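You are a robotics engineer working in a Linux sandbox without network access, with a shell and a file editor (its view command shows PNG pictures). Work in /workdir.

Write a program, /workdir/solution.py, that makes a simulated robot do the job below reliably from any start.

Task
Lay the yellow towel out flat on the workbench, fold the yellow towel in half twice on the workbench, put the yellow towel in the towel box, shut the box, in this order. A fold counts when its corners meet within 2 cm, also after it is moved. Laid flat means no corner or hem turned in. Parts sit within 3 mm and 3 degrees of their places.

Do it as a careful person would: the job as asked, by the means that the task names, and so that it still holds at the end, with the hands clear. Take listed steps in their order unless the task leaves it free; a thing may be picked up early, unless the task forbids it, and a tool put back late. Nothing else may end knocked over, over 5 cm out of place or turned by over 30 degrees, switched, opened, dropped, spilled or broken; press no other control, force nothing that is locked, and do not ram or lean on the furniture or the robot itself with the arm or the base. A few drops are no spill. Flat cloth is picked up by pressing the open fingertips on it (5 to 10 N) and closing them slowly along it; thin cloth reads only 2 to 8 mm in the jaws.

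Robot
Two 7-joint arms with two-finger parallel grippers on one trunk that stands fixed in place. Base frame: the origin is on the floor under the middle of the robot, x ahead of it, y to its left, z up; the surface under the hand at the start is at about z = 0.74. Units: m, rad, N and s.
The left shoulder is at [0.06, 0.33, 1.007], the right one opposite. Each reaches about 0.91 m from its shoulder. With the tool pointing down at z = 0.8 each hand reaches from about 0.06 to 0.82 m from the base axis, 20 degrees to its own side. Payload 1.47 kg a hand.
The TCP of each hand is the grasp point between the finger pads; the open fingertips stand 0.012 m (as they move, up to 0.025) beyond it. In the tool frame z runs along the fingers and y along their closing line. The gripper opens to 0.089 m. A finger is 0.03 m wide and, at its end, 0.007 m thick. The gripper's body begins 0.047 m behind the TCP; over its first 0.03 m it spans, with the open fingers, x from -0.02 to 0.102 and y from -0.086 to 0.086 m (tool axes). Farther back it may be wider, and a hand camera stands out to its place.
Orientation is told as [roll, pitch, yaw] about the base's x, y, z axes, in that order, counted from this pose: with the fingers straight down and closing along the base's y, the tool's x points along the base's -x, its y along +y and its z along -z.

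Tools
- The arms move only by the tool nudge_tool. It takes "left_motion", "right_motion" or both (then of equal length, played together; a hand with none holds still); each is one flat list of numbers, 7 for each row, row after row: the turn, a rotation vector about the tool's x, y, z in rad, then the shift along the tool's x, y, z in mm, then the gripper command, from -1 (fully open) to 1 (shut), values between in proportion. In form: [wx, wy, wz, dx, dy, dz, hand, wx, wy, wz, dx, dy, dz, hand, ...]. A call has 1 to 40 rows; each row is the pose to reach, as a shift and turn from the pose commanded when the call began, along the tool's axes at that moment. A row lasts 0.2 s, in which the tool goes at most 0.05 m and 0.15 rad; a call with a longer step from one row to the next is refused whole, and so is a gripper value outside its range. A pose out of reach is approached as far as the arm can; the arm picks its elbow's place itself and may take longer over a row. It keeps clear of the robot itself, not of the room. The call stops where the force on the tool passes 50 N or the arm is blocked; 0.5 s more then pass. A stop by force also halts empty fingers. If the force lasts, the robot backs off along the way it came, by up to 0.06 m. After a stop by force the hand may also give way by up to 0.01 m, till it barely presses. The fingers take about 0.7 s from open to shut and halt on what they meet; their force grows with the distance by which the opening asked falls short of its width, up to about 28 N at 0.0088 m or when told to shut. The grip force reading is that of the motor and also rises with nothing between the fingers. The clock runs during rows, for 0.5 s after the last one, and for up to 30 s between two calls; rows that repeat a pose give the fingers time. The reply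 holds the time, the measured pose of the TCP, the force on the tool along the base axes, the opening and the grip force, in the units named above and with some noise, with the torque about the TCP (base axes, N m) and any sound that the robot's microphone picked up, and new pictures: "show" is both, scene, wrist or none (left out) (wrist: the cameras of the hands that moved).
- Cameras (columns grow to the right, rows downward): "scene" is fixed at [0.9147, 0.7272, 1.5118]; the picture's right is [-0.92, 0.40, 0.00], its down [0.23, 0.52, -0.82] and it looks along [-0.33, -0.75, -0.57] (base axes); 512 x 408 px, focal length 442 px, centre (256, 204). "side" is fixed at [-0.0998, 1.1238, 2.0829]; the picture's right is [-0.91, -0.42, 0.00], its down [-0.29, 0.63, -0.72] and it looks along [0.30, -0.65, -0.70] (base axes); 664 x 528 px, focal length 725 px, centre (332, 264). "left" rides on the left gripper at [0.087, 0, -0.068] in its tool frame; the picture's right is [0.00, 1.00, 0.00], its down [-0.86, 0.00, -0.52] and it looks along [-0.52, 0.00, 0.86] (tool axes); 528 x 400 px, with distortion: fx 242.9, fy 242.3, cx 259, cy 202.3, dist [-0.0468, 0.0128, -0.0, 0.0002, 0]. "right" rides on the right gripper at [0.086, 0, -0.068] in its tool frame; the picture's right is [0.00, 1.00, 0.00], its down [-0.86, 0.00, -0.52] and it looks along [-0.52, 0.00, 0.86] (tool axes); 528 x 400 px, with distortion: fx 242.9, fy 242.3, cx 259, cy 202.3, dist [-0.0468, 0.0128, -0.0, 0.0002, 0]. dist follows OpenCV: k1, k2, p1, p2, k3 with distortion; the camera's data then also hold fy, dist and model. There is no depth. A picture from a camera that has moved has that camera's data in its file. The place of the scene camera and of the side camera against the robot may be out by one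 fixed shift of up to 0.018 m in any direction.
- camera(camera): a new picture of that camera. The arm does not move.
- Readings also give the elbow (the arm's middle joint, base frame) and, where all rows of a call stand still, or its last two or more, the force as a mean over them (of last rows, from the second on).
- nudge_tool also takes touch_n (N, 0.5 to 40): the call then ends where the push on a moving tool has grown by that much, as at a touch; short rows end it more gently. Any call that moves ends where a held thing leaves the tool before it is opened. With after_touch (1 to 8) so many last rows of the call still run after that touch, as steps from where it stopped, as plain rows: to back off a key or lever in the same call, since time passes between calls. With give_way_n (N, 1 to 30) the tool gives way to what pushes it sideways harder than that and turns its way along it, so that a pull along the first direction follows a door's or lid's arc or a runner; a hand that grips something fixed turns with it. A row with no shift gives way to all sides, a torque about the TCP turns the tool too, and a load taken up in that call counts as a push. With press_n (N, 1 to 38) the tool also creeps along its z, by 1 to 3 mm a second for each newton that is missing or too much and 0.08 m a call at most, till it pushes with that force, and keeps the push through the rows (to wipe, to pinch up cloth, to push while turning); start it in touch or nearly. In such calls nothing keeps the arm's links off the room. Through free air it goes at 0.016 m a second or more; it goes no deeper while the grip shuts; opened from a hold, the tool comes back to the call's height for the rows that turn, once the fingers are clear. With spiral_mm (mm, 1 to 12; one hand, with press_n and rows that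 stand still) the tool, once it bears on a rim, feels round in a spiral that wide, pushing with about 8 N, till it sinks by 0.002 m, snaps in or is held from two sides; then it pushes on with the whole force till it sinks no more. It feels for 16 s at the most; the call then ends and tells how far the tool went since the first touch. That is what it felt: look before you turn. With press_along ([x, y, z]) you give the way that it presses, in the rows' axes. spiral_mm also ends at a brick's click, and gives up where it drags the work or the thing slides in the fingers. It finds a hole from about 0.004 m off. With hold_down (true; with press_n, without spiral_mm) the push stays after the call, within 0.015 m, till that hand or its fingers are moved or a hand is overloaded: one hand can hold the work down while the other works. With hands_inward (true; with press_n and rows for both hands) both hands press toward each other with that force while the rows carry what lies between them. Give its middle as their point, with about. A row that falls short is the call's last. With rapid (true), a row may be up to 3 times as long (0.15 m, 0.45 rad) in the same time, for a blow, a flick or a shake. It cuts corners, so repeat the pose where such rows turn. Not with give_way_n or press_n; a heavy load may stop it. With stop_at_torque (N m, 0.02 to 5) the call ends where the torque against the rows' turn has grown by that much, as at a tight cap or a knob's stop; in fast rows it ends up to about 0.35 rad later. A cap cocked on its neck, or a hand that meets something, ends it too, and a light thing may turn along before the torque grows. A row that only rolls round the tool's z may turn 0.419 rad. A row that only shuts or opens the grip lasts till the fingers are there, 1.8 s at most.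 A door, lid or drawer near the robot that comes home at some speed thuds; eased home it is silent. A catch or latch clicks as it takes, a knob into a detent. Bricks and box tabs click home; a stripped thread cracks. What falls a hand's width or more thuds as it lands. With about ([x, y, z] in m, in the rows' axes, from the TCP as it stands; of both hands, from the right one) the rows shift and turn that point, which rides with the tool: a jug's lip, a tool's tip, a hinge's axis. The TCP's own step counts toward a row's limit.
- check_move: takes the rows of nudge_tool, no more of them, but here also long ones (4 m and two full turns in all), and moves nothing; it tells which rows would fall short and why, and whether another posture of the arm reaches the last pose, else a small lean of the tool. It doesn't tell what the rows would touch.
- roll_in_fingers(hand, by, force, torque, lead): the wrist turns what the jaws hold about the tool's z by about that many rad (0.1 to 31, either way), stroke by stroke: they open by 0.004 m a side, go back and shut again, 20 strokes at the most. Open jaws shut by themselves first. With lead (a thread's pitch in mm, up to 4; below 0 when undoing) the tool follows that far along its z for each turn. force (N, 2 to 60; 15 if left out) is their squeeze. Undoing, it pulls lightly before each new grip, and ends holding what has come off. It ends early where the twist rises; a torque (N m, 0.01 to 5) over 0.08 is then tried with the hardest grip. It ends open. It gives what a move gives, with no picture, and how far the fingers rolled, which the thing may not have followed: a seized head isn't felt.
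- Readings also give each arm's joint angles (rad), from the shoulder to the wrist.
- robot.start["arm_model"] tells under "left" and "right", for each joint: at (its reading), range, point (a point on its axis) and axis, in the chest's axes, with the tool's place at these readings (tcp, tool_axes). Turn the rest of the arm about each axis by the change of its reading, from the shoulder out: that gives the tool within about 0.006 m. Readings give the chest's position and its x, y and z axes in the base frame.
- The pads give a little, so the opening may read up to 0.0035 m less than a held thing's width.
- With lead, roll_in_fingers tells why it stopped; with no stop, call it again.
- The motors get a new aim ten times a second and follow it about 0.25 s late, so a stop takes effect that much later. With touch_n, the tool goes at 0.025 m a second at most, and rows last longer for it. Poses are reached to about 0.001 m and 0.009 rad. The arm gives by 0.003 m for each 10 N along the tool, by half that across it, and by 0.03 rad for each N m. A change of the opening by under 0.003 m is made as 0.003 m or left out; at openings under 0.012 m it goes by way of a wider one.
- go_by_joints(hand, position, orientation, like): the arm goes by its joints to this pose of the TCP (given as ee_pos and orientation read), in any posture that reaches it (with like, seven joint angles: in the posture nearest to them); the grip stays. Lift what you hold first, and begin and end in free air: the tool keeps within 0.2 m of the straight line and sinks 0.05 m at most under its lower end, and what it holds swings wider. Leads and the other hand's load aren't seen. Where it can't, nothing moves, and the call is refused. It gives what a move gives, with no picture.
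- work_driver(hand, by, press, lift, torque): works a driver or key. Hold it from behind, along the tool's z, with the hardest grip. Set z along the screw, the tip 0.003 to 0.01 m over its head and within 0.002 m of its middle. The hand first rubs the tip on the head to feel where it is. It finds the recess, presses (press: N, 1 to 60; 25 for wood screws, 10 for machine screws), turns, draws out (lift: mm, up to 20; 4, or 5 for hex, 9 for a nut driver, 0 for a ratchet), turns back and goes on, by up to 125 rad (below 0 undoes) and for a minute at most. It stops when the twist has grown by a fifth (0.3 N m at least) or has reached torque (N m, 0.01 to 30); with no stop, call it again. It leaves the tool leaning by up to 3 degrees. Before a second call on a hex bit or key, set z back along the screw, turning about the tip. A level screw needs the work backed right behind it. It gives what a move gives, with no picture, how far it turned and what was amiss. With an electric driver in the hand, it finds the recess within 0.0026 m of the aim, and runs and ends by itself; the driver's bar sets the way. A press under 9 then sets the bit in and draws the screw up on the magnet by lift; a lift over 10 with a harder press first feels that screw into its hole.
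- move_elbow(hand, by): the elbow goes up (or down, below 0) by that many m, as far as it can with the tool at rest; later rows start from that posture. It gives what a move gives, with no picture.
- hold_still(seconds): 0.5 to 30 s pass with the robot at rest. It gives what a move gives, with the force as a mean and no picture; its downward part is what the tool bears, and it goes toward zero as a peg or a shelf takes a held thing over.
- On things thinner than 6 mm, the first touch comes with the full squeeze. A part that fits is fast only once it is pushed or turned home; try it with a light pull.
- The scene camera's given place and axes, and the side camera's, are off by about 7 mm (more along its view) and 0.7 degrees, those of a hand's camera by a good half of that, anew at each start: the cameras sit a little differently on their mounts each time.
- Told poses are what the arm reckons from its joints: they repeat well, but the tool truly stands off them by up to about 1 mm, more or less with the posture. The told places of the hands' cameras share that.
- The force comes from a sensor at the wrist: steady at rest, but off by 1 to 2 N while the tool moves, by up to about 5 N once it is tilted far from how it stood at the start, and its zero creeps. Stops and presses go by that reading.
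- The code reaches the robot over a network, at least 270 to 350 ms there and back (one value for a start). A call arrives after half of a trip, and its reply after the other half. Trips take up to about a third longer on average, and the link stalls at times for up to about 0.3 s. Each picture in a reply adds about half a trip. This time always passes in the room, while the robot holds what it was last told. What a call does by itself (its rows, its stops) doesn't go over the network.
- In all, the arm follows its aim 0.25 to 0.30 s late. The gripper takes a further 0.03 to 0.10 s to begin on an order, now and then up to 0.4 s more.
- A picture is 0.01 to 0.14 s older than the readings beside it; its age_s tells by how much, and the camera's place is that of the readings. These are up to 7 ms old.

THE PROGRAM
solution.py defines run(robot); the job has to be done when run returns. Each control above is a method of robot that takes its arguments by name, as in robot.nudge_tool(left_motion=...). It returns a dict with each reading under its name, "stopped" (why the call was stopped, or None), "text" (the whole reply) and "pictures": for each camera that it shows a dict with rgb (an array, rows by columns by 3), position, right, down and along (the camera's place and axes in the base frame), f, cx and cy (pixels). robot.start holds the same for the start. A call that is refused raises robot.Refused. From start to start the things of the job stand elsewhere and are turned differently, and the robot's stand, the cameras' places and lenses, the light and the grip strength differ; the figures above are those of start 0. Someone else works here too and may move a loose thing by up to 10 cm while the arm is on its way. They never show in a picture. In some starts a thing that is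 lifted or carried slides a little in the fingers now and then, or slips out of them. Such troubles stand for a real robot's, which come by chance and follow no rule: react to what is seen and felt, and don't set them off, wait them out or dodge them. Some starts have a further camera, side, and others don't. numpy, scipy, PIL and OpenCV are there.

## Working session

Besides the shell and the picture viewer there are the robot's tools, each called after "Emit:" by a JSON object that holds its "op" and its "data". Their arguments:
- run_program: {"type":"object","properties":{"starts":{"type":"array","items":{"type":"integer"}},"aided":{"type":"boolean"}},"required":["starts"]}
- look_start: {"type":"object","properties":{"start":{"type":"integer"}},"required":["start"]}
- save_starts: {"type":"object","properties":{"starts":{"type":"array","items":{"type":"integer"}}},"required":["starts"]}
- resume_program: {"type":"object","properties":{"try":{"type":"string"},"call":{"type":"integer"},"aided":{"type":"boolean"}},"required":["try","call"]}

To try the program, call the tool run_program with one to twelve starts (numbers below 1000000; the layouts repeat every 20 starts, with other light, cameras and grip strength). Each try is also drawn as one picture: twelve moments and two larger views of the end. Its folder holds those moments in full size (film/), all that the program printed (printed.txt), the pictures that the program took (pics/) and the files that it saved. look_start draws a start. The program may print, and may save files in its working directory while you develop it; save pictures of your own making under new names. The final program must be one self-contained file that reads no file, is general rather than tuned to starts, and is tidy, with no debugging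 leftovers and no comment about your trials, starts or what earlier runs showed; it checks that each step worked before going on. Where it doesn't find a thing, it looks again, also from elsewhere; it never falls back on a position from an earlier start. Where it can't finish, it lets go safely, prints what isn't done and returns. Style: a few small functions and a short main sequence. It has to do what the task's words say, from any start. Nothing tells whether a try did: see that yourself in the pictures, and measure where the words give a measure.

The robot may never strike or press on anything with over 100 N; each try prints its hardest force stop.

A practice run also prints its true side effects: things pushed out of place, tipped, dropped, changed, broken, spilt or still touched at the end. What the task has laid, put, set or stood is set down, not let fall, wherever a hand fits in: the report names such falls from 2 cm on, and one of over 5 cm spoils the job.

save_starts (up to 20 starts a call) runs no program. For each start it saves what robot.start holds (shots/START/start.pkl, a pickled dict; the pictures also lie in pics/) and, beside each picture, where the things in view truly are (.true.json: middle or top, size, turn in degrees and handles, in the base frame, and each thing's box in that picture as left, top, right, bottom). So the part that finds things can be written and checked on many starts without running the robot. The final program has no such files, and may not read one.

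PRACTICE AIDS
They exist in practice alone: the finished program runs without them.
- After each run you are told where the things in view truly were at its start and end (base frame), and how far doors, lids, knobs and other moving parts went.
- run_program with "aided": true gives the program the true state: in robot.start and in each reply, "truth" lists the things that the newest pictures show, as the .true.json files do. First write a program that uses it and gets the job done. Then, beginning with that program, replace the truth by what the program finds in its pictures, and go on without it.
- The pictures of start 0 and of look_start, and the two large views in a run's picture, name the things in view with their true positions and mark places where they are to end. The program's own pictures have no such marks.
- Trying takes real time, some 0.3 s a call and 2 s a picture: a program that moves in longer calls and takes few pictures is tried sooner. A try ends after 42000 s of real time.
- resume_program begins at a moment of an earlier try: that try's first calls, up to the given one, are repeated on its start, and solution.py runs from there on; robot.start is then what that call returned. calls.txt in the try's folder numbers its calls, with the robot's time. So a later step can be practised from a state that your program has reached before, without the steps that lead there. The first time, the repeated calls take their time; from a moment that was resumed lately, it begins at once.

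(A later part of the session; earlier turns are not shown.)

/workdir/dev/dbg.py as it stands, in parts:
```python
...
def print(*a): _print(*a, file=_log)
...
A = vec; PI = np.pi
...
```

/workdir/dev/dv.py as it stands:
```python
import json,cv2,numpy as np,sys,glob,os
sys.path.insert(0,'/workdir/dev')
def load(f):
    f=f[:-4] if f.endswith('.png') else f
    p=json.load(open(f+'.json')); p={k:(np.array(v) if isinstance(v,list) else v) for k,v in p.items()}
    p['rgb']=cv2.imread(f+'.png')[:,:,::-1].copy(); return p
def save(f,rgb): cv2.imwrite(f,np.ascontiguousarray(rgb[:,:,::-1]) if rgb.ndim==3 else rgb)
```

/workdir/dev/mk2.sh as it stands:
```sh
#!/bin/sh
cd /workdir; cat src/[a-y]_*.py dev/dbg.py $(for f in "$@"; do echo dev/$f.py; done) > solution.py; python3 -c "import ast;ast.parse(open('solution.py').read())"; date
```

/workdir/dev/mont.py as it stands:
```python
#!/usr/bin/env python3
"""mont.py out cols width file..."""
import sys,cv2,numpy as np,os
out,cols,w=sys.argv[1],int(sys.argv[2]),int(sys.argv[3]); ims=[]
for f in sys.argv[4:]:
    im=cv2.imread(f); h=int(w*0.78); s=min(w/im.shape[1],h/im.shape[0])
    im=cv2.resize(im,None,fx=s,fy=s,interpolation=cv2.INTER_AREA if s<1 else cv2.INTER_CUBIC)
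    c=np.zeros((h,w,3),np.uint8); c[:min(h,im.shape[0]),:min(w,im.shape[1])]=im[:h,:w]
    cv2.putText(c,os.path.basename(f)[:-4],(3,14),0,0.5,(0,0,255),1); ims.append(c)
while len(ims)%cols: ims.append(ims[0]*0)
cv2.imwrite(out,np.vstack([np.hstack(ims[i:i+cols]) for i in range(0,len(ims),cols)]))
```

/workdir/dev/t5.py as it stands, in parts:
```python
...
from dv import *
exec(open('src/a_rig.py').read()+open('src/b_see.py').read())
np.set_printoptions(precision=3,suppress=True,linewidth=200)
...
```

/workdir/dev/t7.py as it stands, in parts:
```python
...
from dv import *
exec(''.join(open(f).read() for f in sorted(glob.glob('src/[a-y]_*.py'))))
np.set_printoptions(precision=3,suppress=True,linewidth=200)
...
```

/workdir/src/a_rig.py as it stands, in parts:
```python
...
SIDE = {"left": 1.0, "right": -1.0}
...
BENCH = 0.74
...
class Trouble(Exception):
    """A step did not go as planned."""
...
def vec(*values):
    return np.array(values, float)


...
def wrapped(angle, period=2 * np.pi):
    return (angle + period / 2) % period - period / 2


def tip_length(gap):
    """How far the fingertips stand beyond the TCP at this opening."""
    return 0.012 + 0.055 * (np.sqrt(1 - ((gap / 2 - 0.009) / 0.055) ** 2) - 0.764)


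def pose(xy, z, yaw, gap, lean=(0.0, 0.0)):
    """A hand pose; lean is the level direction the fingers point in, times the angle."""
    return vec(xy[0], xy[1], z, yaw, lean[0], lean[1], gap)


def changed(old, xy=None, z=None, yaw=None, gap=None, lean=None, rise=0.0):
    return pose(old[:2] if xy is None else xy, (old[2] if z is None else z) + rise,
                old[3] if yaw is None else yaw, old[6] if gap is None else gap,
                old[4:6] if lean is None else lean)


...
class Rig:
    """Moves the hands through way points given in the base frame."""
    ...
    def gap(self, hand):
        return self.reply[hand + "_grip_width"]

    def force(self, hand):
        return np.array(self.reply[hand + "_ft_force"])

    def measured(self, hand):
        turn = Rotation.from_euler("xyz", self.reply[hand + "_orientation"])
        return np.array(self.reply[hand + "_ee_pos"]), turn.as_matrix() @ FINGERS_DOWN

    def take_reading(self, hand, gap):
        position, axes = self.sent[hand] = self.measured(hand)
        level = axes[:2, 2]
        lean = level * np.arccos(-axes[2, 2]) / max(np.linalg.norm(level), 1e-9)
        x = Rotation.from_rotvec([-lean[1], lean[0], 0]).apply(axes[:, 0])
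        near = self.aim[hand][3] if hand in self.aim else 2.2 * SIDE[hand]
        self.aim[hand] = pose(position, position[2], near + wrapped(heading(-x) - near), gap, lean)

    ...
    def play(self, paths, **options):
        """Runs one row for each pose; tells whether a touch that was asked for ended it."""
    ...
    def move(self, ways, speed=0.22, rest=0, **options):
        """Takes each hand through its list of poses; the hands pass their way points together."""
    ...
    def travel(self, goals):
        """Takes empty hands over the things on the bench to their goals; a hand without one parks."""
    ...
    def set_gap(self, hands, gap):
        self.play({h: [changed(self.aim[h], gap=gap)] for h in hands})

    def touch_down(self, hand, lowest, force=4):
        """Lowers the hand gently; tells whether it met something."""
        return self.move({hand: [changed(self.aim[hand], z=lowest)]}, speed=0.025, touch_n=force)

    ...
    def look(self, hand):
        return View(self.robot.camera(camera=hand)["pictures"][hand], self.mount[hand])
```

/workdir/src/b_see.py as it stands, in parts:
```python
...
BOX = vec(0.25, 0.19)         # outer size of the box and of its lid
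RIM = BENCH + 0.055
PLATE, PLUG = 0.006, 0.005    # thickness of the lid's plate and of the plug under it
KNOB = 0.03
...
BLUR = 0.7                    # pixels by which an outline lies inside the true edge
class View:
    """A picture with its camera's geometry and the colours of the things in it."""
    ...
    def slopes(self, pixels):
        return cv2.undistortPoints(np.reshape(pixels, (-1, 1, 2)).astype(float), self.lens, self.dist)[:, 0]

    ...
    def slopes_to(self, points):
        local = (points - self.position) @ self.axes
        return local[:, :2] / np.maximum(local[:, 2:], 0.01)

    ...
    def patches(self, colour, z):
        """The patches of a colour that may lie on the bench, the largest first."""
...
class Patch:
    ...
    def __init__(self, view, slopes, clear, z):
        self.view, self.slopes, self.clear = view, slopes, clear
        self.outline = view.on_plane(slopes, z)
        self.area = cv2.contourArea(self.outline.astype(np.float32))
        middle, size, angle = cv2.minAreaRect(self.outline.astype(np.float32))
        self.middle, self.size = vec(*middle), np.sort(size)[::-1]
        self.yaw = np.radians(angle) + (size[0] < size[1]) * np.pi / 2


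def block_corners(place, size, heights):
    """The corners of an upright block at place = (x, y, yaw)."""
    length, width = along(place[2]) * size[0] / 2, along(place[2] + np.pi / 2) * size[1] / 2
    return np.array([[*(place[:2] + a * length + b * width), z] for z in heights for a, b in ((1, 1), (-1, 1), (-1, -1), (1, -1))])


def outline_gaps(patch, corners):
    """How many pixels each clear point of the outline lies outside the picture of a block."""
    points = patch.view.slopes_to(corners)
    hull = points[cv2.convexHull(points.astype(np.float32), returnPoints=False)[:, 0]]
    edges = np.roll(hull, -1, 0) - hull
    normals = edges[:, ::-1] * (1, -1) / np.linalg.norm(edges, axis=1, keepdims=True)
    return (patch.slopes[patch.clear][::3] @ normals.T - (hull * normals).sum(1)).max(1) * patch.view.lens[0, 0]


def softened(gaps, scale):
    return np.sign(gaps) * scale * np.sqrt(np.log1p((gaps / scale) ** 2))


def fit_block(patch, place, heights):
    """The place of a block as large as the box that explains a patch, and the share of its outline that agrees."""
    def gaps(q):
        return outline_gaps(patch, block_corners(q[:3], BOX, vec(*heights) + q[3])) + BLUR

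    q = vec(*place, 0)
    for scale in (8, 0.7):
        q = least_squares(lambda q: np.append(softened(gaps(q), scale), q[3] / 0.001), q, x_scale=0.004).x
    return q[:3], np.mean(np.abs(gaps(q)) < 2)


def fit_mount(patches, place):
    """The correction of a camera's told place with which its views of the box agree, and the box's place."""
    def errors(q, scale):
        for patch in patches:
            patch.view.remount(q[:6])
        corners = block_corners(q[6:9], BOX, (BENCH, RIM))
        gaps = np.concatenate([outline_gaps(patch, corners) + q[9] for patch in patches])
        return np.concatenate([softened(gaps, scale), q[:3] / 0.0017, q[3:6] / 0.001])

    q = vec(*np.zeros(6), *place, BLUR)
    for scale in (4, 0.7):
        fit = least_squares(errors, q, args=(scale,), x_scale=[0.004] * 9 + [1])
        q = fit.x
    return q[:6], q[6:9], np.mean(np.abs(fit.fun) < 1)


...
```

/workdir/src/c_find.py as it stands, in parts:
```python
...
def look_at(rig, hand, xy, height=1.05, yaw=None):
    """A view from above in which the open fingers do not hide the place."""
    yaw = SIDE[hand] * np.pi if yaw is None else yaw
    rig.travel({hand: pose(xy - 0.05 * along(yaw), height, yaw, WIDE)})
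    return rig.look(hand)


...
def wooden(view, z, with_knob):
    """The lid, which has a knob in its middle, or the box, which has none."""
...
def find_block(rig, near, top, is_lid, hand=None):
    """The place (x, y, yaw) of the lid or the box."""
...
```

View /workdir/v/m.png

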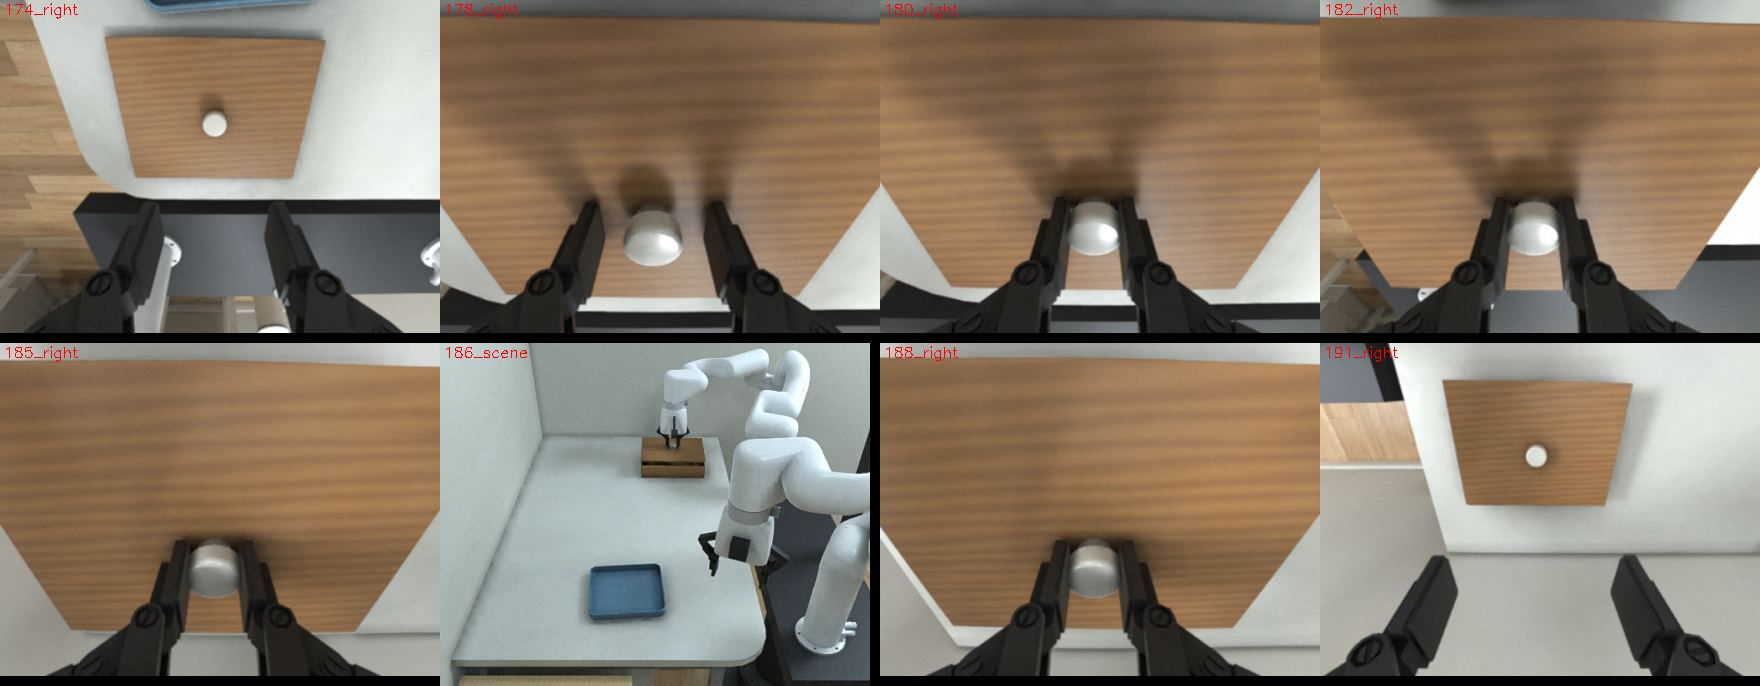

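```bash
cd /workdir && cat > dev/t8.py <<'E'
import sys; sys.path.insert(0,'/workdir/dev')
from dv import *
exec(''.join(open(f).read() for f in sorted(glob.glob('src/[a-y]_*.py'))))
np.set_printoptions(precision=4,suppress=True,linewidth=200)
for n,z,g in ((174,.751,(.344,.198,1.57)),(178,.751,(.344,.198,1.57)),(180,.751,(.344,.198,1.57)),(182,.826,(.344,.198,1.57)),(185,.8245,(.417,-.535,0)),(188,.8026,(.417,-.535,0)),(191,.803,(.417,-.535,0))):
    v=View(load(f'runs/012_start9/pics/{n}_right.png'))
    p=v.patches('wood',z)[0]
    print(n,p.clear.mean(),fit_block(p,vec(*g),(z-PLATE,z)))
E
python3 dev/t8.py; grep -n lid runs/012_start9/printed.txt | head -3 | cut -c1-200; cat runs/012_start9/pics/180_right.json
```

```text
174 1.0 (array([0.3458, 0.1996, 1.5622]), np.float64(1.0))
178 0.6380381713271194 (array([0.3451, 0.1998, 1.5622]), np.float64(0.6110531803962461))
180 0.6649107404155692 (array([0.3455, 0.1994, 1.5626]), np.float64(0.7889182058047494))
182 0.6556556556556556 (array([0.3451, 0.2064, 1.5621]), np.float64(0.5183066361556065))
185 0.6420959147424512 (array([ 0.4148, -0.5322, -0.013 ]), np.float64(0.8271092669432918))
188 0.6392857142857142 (array([ 0.4154, -0.531 , -0.0129]), np.float64(0.6620111731843575))
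191 1.0 (array([ 0.4153, -0.5306, -0.0114]), np.float64(1.0))
26:{'name': 'towel box lid', 'centre': [0.344, 0.197, 0.832], 'size': [0.19, 0.25, 0.034], 'yaw': 0.0, 'tilt': 0, 'foot_top_z': [0.815, 0.849]}
27:{'name': 'towel box lid', 'centre': [0.417, -0.532, 0.829], 'size': [0.19, 0.25, 0.034], 'yaw': 89.0, 'tilt': 0, 'foot_top_z': [0.812, 0.847]}
30:{'name': 'towel box lid', 'centre': [0.417, -0.531, 0.809], 'size': [0.19, 0.25, 0.034], 'yaw': 89.0, 'tilt': 2, 'foot_top_z': [0.788, 0.83]}
{"position": [0.43, 0.1985, 0.8459], "right": [0.0048, -1.0, -0.0009], "down": [-0.8559, -0.0046, 0.5171], "along": [-0.5171, -0.0017, -0.856], "f": 242.9, "cx": 259.0, "cy": 202.3, "fy": 242.3, "dist": [-0.0468, 0.0128, -0.0, 0.0002, 0], "model": "radial", "age_s": 0.038}
```

```bash
cd /workdir && tail -2 runs/014_start9/calls.txt && cat > src/f_lid.py <<'E'


# ---------------------------------------------------------------- the lid

def view_block(rig, hand, place, top, is_lid):
    """The place of the lid or the box, seen from a stand that is the same for both, so that their errors cancel."""
    for _ in range(3):
        patch = wooden(look_at(rig, hand, place[:2], top + 0.24, grip_yaw(hand, place)), top, is_lid)
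        if patch:
            seen, share = fit_block(patch, vec(*patch.middle, patch.yaw), (top - PLATE if is_lid else BENCH, top))
            seen[2] = place[2] + wrapped(seen[2] - place[2], np.pi)
            if share > 0.8 and np.linalg.norm(seen[:2] - place[:2]) < 0.02:
                return seen
        place = find_block(rig, place, top, is_lid, hand)
    raise Trouble("the lid or the box is not clearly seen")


def grip_yaw(hand, place):
    """The yaw with which the jaws close along the long side of the lid."""
    middle = 0.75 * np.pi * SIDE[hand]
    return middle + wrapped(place[2] - np.pi / 2 - middle, np.pi)


def take_lid(rig, hand, place, top):
    """Grips the knob; returns the pose in which the hand took it."""
    rig.travel({hand: pose(place, top + 0.03 + tip_length(0.06), grip_yaw(hand, place), 0.06)})
    if not rig.touch_down(hand, top + tip_length(0.06) - 0.005, 3) or rig.aim[hand][2] > top + tip_length(0.06) + 0.008:
        raise Trouble("the fingers did not come down beside the knob")
    at = pose(place, rig.aim[hand][2] + 0.003 + tip_length(KNOB) - tip_length(0.06), grip_yaw(hand, place), 0.06)
    rig.play({hand: [at, at, changed(at, gap=0)]})
    if abs(rig.gap(hand) - KNOB) > 0.005:
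        raise Trouble("the fingers missed the knob")
    return rig.aim[hand]
E
cat > dev/g2.py <<'E'
def run(robot):
    rig = Rig(robot); rig.aside['right'] = -0.535
    L = lambda tag: (rig.look('right'), print(tag, rig.measured('right')[0], rig.reply['right_orientation'], rig.force('right'), {k: v for k, v in rig.truth['towel box lid'].items() if k in ('centre', 'yaw', 'tilt', 'foot_top_z')}, rig.truth['towel box'].get('centre')))
    box = view_block(rig, 'right', A(0.417, -0.535, 0), RIM, False)
    lid = view_block(rig, 'right', A(0.344, 0.198, PI / 2), 0.751, True); print(box, lid)
    at = take_lid(rig, 'right', lid, 0.751); L('took')
    z = at[2] + 0.05
    to = pose(box[:2] + (0.005, -0.005), z + 0.012, grip_yaw('right', box), 0)
    rig.move({'right': [changed(at, rise=0.035), changed(to, xy=box[:2] + (0, 0.3), z=at[2] + 0.035), changed(to, xy=box[:2] + (0, 0.22)), to]}, rest=1); L('over')
    print(rig.touch_down('right', z - 0.006)); L('touch')
    try: print(rig.play({'right': [rig.aim['right']] * 2}, press_n=8, spiral_mm=9))
    except Trouble as t: print('trouble', t)
    print(rig.reply['text']); rig.take_reading('right', 0); L('spiral')
    c = changed(rig.aim['right'], rise=0.002); rig.move({'right': [c]}, rest=1); L('eased')
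    for d in ((1, 0), (-1, 0), (0, 1), (0, -1)):
        r = rig.move({'right': [changed(c, xy=c[:2] + 0.008 * A(*d))]}, speed=0.006, touch_n=2.5); L(f'side {d} {r}')
        rig.move({'right': [c]}, speed=0.02)
    r = rig.move({'right': [changed(c, xy=c[:2] + A(0, 0.012))]}, speed=0.006, touch_n=14); L(f'push {r}')
    rig.move({'right': [c]}, speed=0.02)
    rig.set_gap(['right'], 0.06)
    print(view_block(rig, 'right', box, RIM + PLATE, True)); L('end')
E
dev/mk2.sh g2
```

```text
138 242.7 s nudge_tool
139 243.0 s camera
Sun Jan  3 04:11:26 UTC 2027
```

Emit:
{"op": "resume_program", "data": {"try": "014_start9", "call": 139, "aided": true}}

```text
start 9: the program crashed; ended at 332 s after 44 calls; force stops 0; side effects: none; picture: runs/015_start9/film.png
truly, at the start (base frame, m): yellow towel middle [0.571, 0.186, 0.762], its own corners [[0.602, 0.134, 0.76], [0.67, 0.261, 0.796], [0.468, 0.267, 0.776], [0.481, 0.088, 0.747]], 33% lying open; workbench top [0.597, -0.195, 0.74], turned -90.0 degrees; towel box top [0.417, -0.535, 0.745], turned -90.0 degrees; towel box lid middle [0.344, 0.198, 0.757], turned 0.0 degrees; drip tray middle [0.571, 0.183, 0.754], turned -86.0 degrees; towel box middle [0.417, -0.535, 0.767], turned -90.0 degrees
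truly, at the end (base frame, m): yellow towel middle [0.419, -0.53, 0.759], its own corners [[0.534, -0.583, 0.762], [0.51, -0.596, 0.769], [0.518, -0.585, 0.749], [0.518, -0.576, 0.754]], 27% lying open; workbench top [0.597, -0.195, 0.74], turned -90.0 degrees; towel box top [0.424, -0.534, 0.745], turned -88.0 degrees; towel box lid middle [0.421, -0.546, 0.812], turned 94.0 degrees; towel box middle [0.424, -0.534, 0.767], turned -88.0 degrees
Traceback (most recent call last):
  File "solution.py", line 872, in run
    print(view_block(rig, 'right', box, RIM + PLATE, True)); L('end')
          ~~~~~~~~~~^^^^^^^^^^^^^^^^^^^^^^^^^^^^^^^^^^^^^^
  File "solution.py", line 780, in view_block
    raise Trouble("the lid or the box is not clearly seen")
<run_path>.Trouble: the lid or the box is not clearly seen
```

```bash
cd /workdir; cat runs/015_start9/log.txt | cut -c1-330
```

```text
[ 0.4148 -0.5354 -0.004 ] [0.3456 0.1998 1.5623]
took [0.346  0.1997 0.7793] [-0.002, 0.004, 3.129] [0.2 0.  0. ] {'centre': [0.344, 0.2, 0.757], 'yaw': 0.0, 'tilt': 0, 'foot_top_z': [0.74, 0.774]} None
over [ 0.4173 -0.5408  0.8396] [0.0, 0.0, -1.578] [ 0.2  0.2 -2. ] {'centre': [0.417, -0.542, 0.813], 'yaw': 94.0, 'tilt': 0, 'foot_top_z': [0.796, 0.831]} [0.417, -0.535, 0.767]
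True
touch [ 0.4171 -0.541   0.8387] [0.0, 0.0, -1.578] [ 0.2 -0.1 -1.8] {'centre': [0.417, -0.542, 0.812], 'yaw': 94.0, 'tilt': 0, 'foot_top_z': [0.795, 0.829]} [0.417, -0.535, 0.767]
   !! 285.1 the right tool went since the first touch: [0.0045, -0.004, -0.0069]
[after] t=285.1 wall=105 elb=-0.61 | l [0.38,0.62,1.019] w=0.0872 j=[0.2,-0.2,-0.8,2.0,-0.2,1.3,-0.6] | r [0.422,-0.545,0.832] w=0.0296 j=[-2.0,0.9,1.6,2.3,-1.1,1.2,-1.4]
False
time_s: 285.1
left_ee_pos: [0.3798, 0.6201, 1.0193]
left_orientation: [0.002, -0.005, 3.142]
left_ft_force: [-0.3, -0.1, -0.1]
left_mean force: [-0.3, -0.2, -0.19]
left_ft_torque: [0.03, -0.05, -0.01]
left_grip_width: 0.0872
left_gripper_force: 0.1
left_joint angles: [0.164, -0.23, -0.82, 2.049, -0.178, 1.26, -0.588]
left_elbow: [0.035, 0.373, 1.2998]
right_ee_pos: [0.4217, -0.545, 0.8316]
right_orientation: [0.002, 0.0, -1.559]
right_ft_force: [1.0, 1.2, 5.2]
right_mean force: [-0.86, 0.27, 5.87]
right_ft_torque: [0.01, -0.04, 0.01]
right_grip_width: 0.0296
right_gripper_force: 25.2
right_joint angles: [-1.991, 0.937, 1.576, 2.316, -1.073, 1.159, -1.363]
right_elbow: [0.0109, -0.5672, 1.181]
right joints allow a turn about the tool's z of: [5.061, -1.745]
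the right tool went since the first touch: [0.0045, -0.004, -0.0069]
chest position: [-0.0001, 0.0, 1.0068]
chest axes: [[1.0, 0.0, 0.0001], [0.0, 1.0, -0.0001], [-0.0001, 0.0001, 1.0]]
spiral [ 0.4217 -0.545   0.8316] [0.002, 0.0, -1.559] [1.  1.2 5.2] {'centre': [0.422, -0.546, 0.812], 'yaw': 95.0, 'tilt': 1, 'foot_top_z': [0.792, 0.832]} [0.424, -0.534, 0.767]
eased [ 0.4216 -0.5451  0.8316] [0.002, 0.0, -1.559] [1.7 1.  3.3] {'centre': [0.422, -0.546, 0.812], 'yaw': 95.0, 'tilt': 1, 'foot_top_z': [0.792, 0.832]} [0.424, -0.534, 0.767]
side (1, 0) True [ 0.4239 -0.5466  0.8317] [-0.002, -0.002, -1.56] [ 0.5 -0.1  0.2] {'centre': [0.424, -0.548, 0.812], 'yaw': 94.0, 'tilt': 1, 'foot_top_z': [0.791, 0.833]} [0.424, -0.534, 0.767]
side (-1, 0) False [ 0.4134 -0.5448  0.8322] [0.007, 0.007, -1.56] [ 0.2 -0.1 -1.7] {'centre': [0.414, -0.546, 0.812], 'yaw': 94.0, 'tilt': 1, 'foot_top_z': [0.794, 0.831]} [0.424, -0.534, 0.767]
side (0, 1) False [ 0.4211 -0.5369  0.8321] [0.007, 0.007, -1.56] [ 0.1  0.2 -1.9] {'centre': [0.421, -0.538, 0.813], 'yaw': 94.0, 'tilt': 1, 'foot_top_z': [0.794, 0.832]} [0.424, -0.534, 0.767]
side (0, -1) False [ 0.4209 -0.5527  0.8324] [0.007, 0.007, -1.56] [ 0.2  0.  -1.7] {'centre': [0.421, -0.553, 0.813], 'yaw': 94.0, 'tilt': 1, 'foot_top_z': [0.794, 0.831]} [0.424, -0.534, 0.767]
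push False [ 0.4209 -0.5326  0.8323] [0.007, 0.007, -1.56] [ 0.4  0.1 -1.6] {'centre': [0.421, -0.533, 0.813], 'yaw': 94.0, 'tilt': 0, 'foot_top_z': [0.795, 0.83]} [0.424, -0.534, 0.767]
    lid [ 0.426  -0.537   0.0229] true {'centre': [0.421, -0.546, 0.812], 'yaw': 94.0, 'tilt': 0}
    lid [ 0.4276 -0.5366  0.0202] true {'centre': [0.421, -0.546, 0.812], 'yaw': 94.0, 'tilt': 0}
    lid [ 0.4279 -0.537   0.021 ] true {'centre': [0.421, -0.546, 0.812], 'yaw': 94.0, 'tilt': 0}
```

```bash
cd /workdir; ls runs/015_start9/pics | grep png | tr '\n' ' '; cd runs/015_start9/pics; /workdir/dev/mont.py /workdir/v/m.png 4 440 $(ls *.png | grep -v '^000' | tail -20 | head -20 | sed -n '1,6p;13,14p')
```

```text
180_right.png 183_right.png 185_right.png 189_right.png 192_right.png 194_right.png 197_right.png 199_right.png 201_right.png 204_right.png 207_right.png 211_right.png 214_right.png 218_right.png 220_right.png 223_right.png 225_right.png 227_right.png 229_right.png 
```

View /workdir/v/m.png

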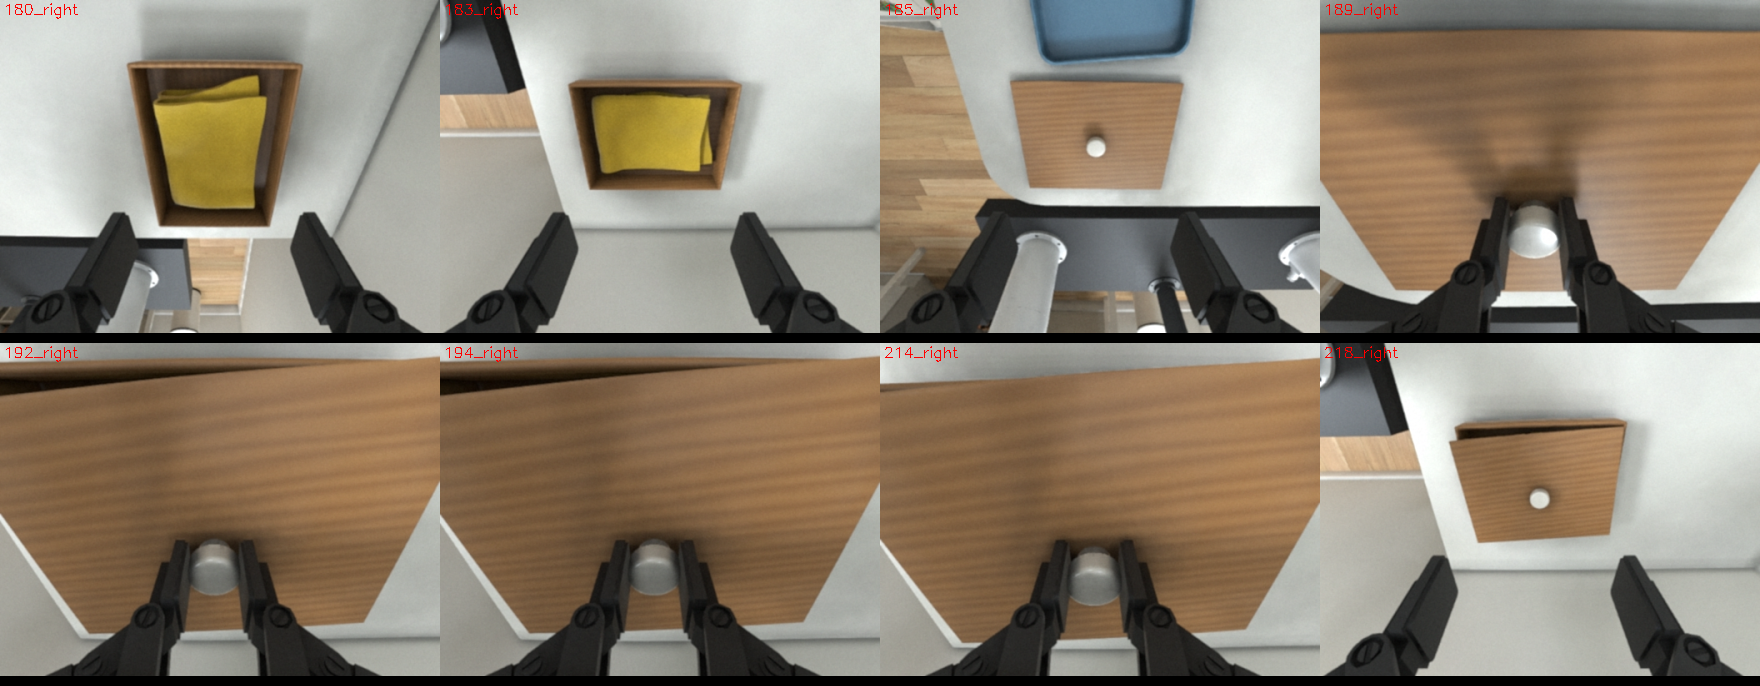

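```bash
cd /workdir && python3 - <<'E'
p='src/b_see.py'; s=open(p).read()
old=s[s.index('def fit_block('):s.index('def fit_mount')]
new='''def fit_block(patch, place, heights, slack=0.001):
    """Fits a block as large as the box: (x, y, yaw, rise, two slopes), and the share of the outline that agrees."""
    def gaps(q):
        corners = block_corners(q[:3], BOX, vec(*heights) + q[3])
        corners[:, 2] += (corners[:, :2] - q[:2]) @ q[4:]
        return outline_gaps(patch, corners) + BLUR

    q = vec(*place[:3], 0, 0, 0)
    for scale in (20, 4, 0.7):
        q = least_squares(lambda q: np.append(softened(gaps(q), scale), q[3:] / slack), q, x_scale=0.004).x
    return q, np.mean(np.abs(gaps(q)) < 2)


'''
s=s.replace(old,new); open(p,'w').write(s)
E
cat > dev/t8.py <<'E'
import sys; sys.path.insert(0,'/workdir/dev')
from dv import *
exec(''.join(open(f).read() for f in sorted(glob.glob('src/[a-y]_*.py'))))
np.set_printoptions(precision=4,suppress=True,linewidth=200)
for r,n,z,g in ((12,174,.751,(.344,.198,1.57)),(12,178,.751,(.344,.198,1.57)),(12,180,.751,(.344,.198,1.57)),(12,182,.826,(.344,.198,1.57)),(12,185,.8245,(.417,-.535,0)),(12,188,.8026,(.417,-.535,0)),(12,191,.803,(.417,-.535,0)),
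   (15,185,.751,(.344,.198,1.57)),(15,189,.751,(.344,.198,1.57)),(15,192,.8113,(.417,-.541,0)),(15,214,.804,(.421,-.533,0))):
    v=View(load(f'runs/0{r}_start9/pics/{n}_right.png'))
    p=max(v.patches('wood',z),key=lambda p:len(p.slopes))
    print(r,n,round(p.clear.mean(),2),*fit_block(p,vec(*g),(z-PLATE,z),0.02 if p.clear.mean()<.9 else .001))
E
python3 dev/t8.py
```

```text
12 174 1.0 [ 0.3458  0.1996  1.5622  0.0021 -0.0002 -0.    ] 1.0
12 178 0.64 [0.345  0.1995 1.5625 0.0018 0.0036 0.0016] 0.6110531803962461
12 180 0.66 [0.3455 0.1994 1.5627 0.0018 0.002  0.0005] 0.7889182058047494
12 182 0.66 [ 0.3451  0.2165  1.5558  0.0072  0.0008 -0.0575] 0.540045766590389
12 185 0.64 [ 0.415  -0.5323 -0.0129  0.0008 -0.0008  0.0039] 0.8271092669432918
12 188 0.64 [ 0.4154 -0.5319 -0.013   0.0023  0.0009  0.04  ] 0.8268156424581006
12 191 1.0 [ 0.4154 -0.5306 -0.0114  0.0005 -0.0002  0.0015] 1.0
15 185 1.0 [ 0.3456  0.1998  1.5623  0.0017  0.0004 -0.    ] 1.0
15 189 0.7 [0.3453 0.2015 1.5622 0.0019 0.0022 0.0007] 0.7620865139949109
15 192 0.64 [ 0.4223 -0.5362  0.0028 -0.0039 -0.0328 -0.0558] 0.751412429378531
15 214 0.62 [ 0.4195 -0.5337  0.0736  0.0045 -0.0048  0.0001] 0.7175141242937854
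```

```bash
cd /workdir && python3 - <<'E'
p='src/b_see.py'; s=open(p).read()
s=s.replace('''        self.view, self.slopes, self.clear = view, slopes, clear
''','''        self.view, self.slopes, self.clear = view, slopes, clear
        self.bounds = slopes[clear & (beyond_hull(slopes, slopes) > -0.008)][::3]
''')
old=s[s.index('def outline_gaps('):s.index('def softened')]
new='''def beyond_hull(points, others):
    """How far each point lies outside the convex hull of others."""
    hull = others[cv2.convexHull(1000 * others.astype(np.float32), returnPoints=False)[:, 0]]
    edges = np.roll(hull, -1, 0) - hull
    normals = edges[:, ::-1] * (1, -1) / np.linalg.norm(edges, axis=1, keepdims=True)
    return (points @ normals.T - (hull * normals).sum(1)).max(1)


def outline_gaps(patch, corners):
    """How many pixels each point of the outline lies outside the picture of a block."""
    return beyond_hull(patch.bounds, patch.view.slopes_to(corners)) * patch.view.lens[0, 0]


'''
s=s.replace(old,new); open(p,'w').write(s)
E
python3 dev/t8.py
```

```text
12 174 1.0 [ 0.3458  0.1996  1.5622  0.0021 -0.0002 -0.    ] 1.0
12 178 0.64 [0.345  0.1997 1.5624 0.0018 0.0029 0.0007] 1.0
12 180 0.66 [0.3455 0.1994 1.5627 0.0018 0.0019 0.0004] 1.0
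12 182 0.66 [0.3438 0.2224 1.5622 0.019  0.0031 0.0007] 0.9863945578231292
12 185 0.64 [ 0.415  -0.5323 -0.0129  0.0008 -0.0008  0.0037] 1.0
12 188 0.64 [ 0.4154 -0.5319 -0.0129  0.0023  0.0009  0.04  ] 1.0
12 191 1.0 [ 0.4154 -0.5306 -0.0114  0.0005 -0.0002  0.0015] 1.0
15 185 1.0 [ 0.3456  0.1998  1.5623  0.0017  0.0004 -0.    ] 1.0
15 189 0.7 [0.3453 0.2015 1.5622 0.002  0.0021 0.0007] 1.0
15 192 0.64 [ 0.4217 -0.5361  0.0059 -0.0037 -0.031  -0.0535] 0.8360995850622407
15 214 0.62 [ 0.4206 -0.5326  0.0616  0.0043 -0.0105 -0.0074] 0.9852507374631269
```

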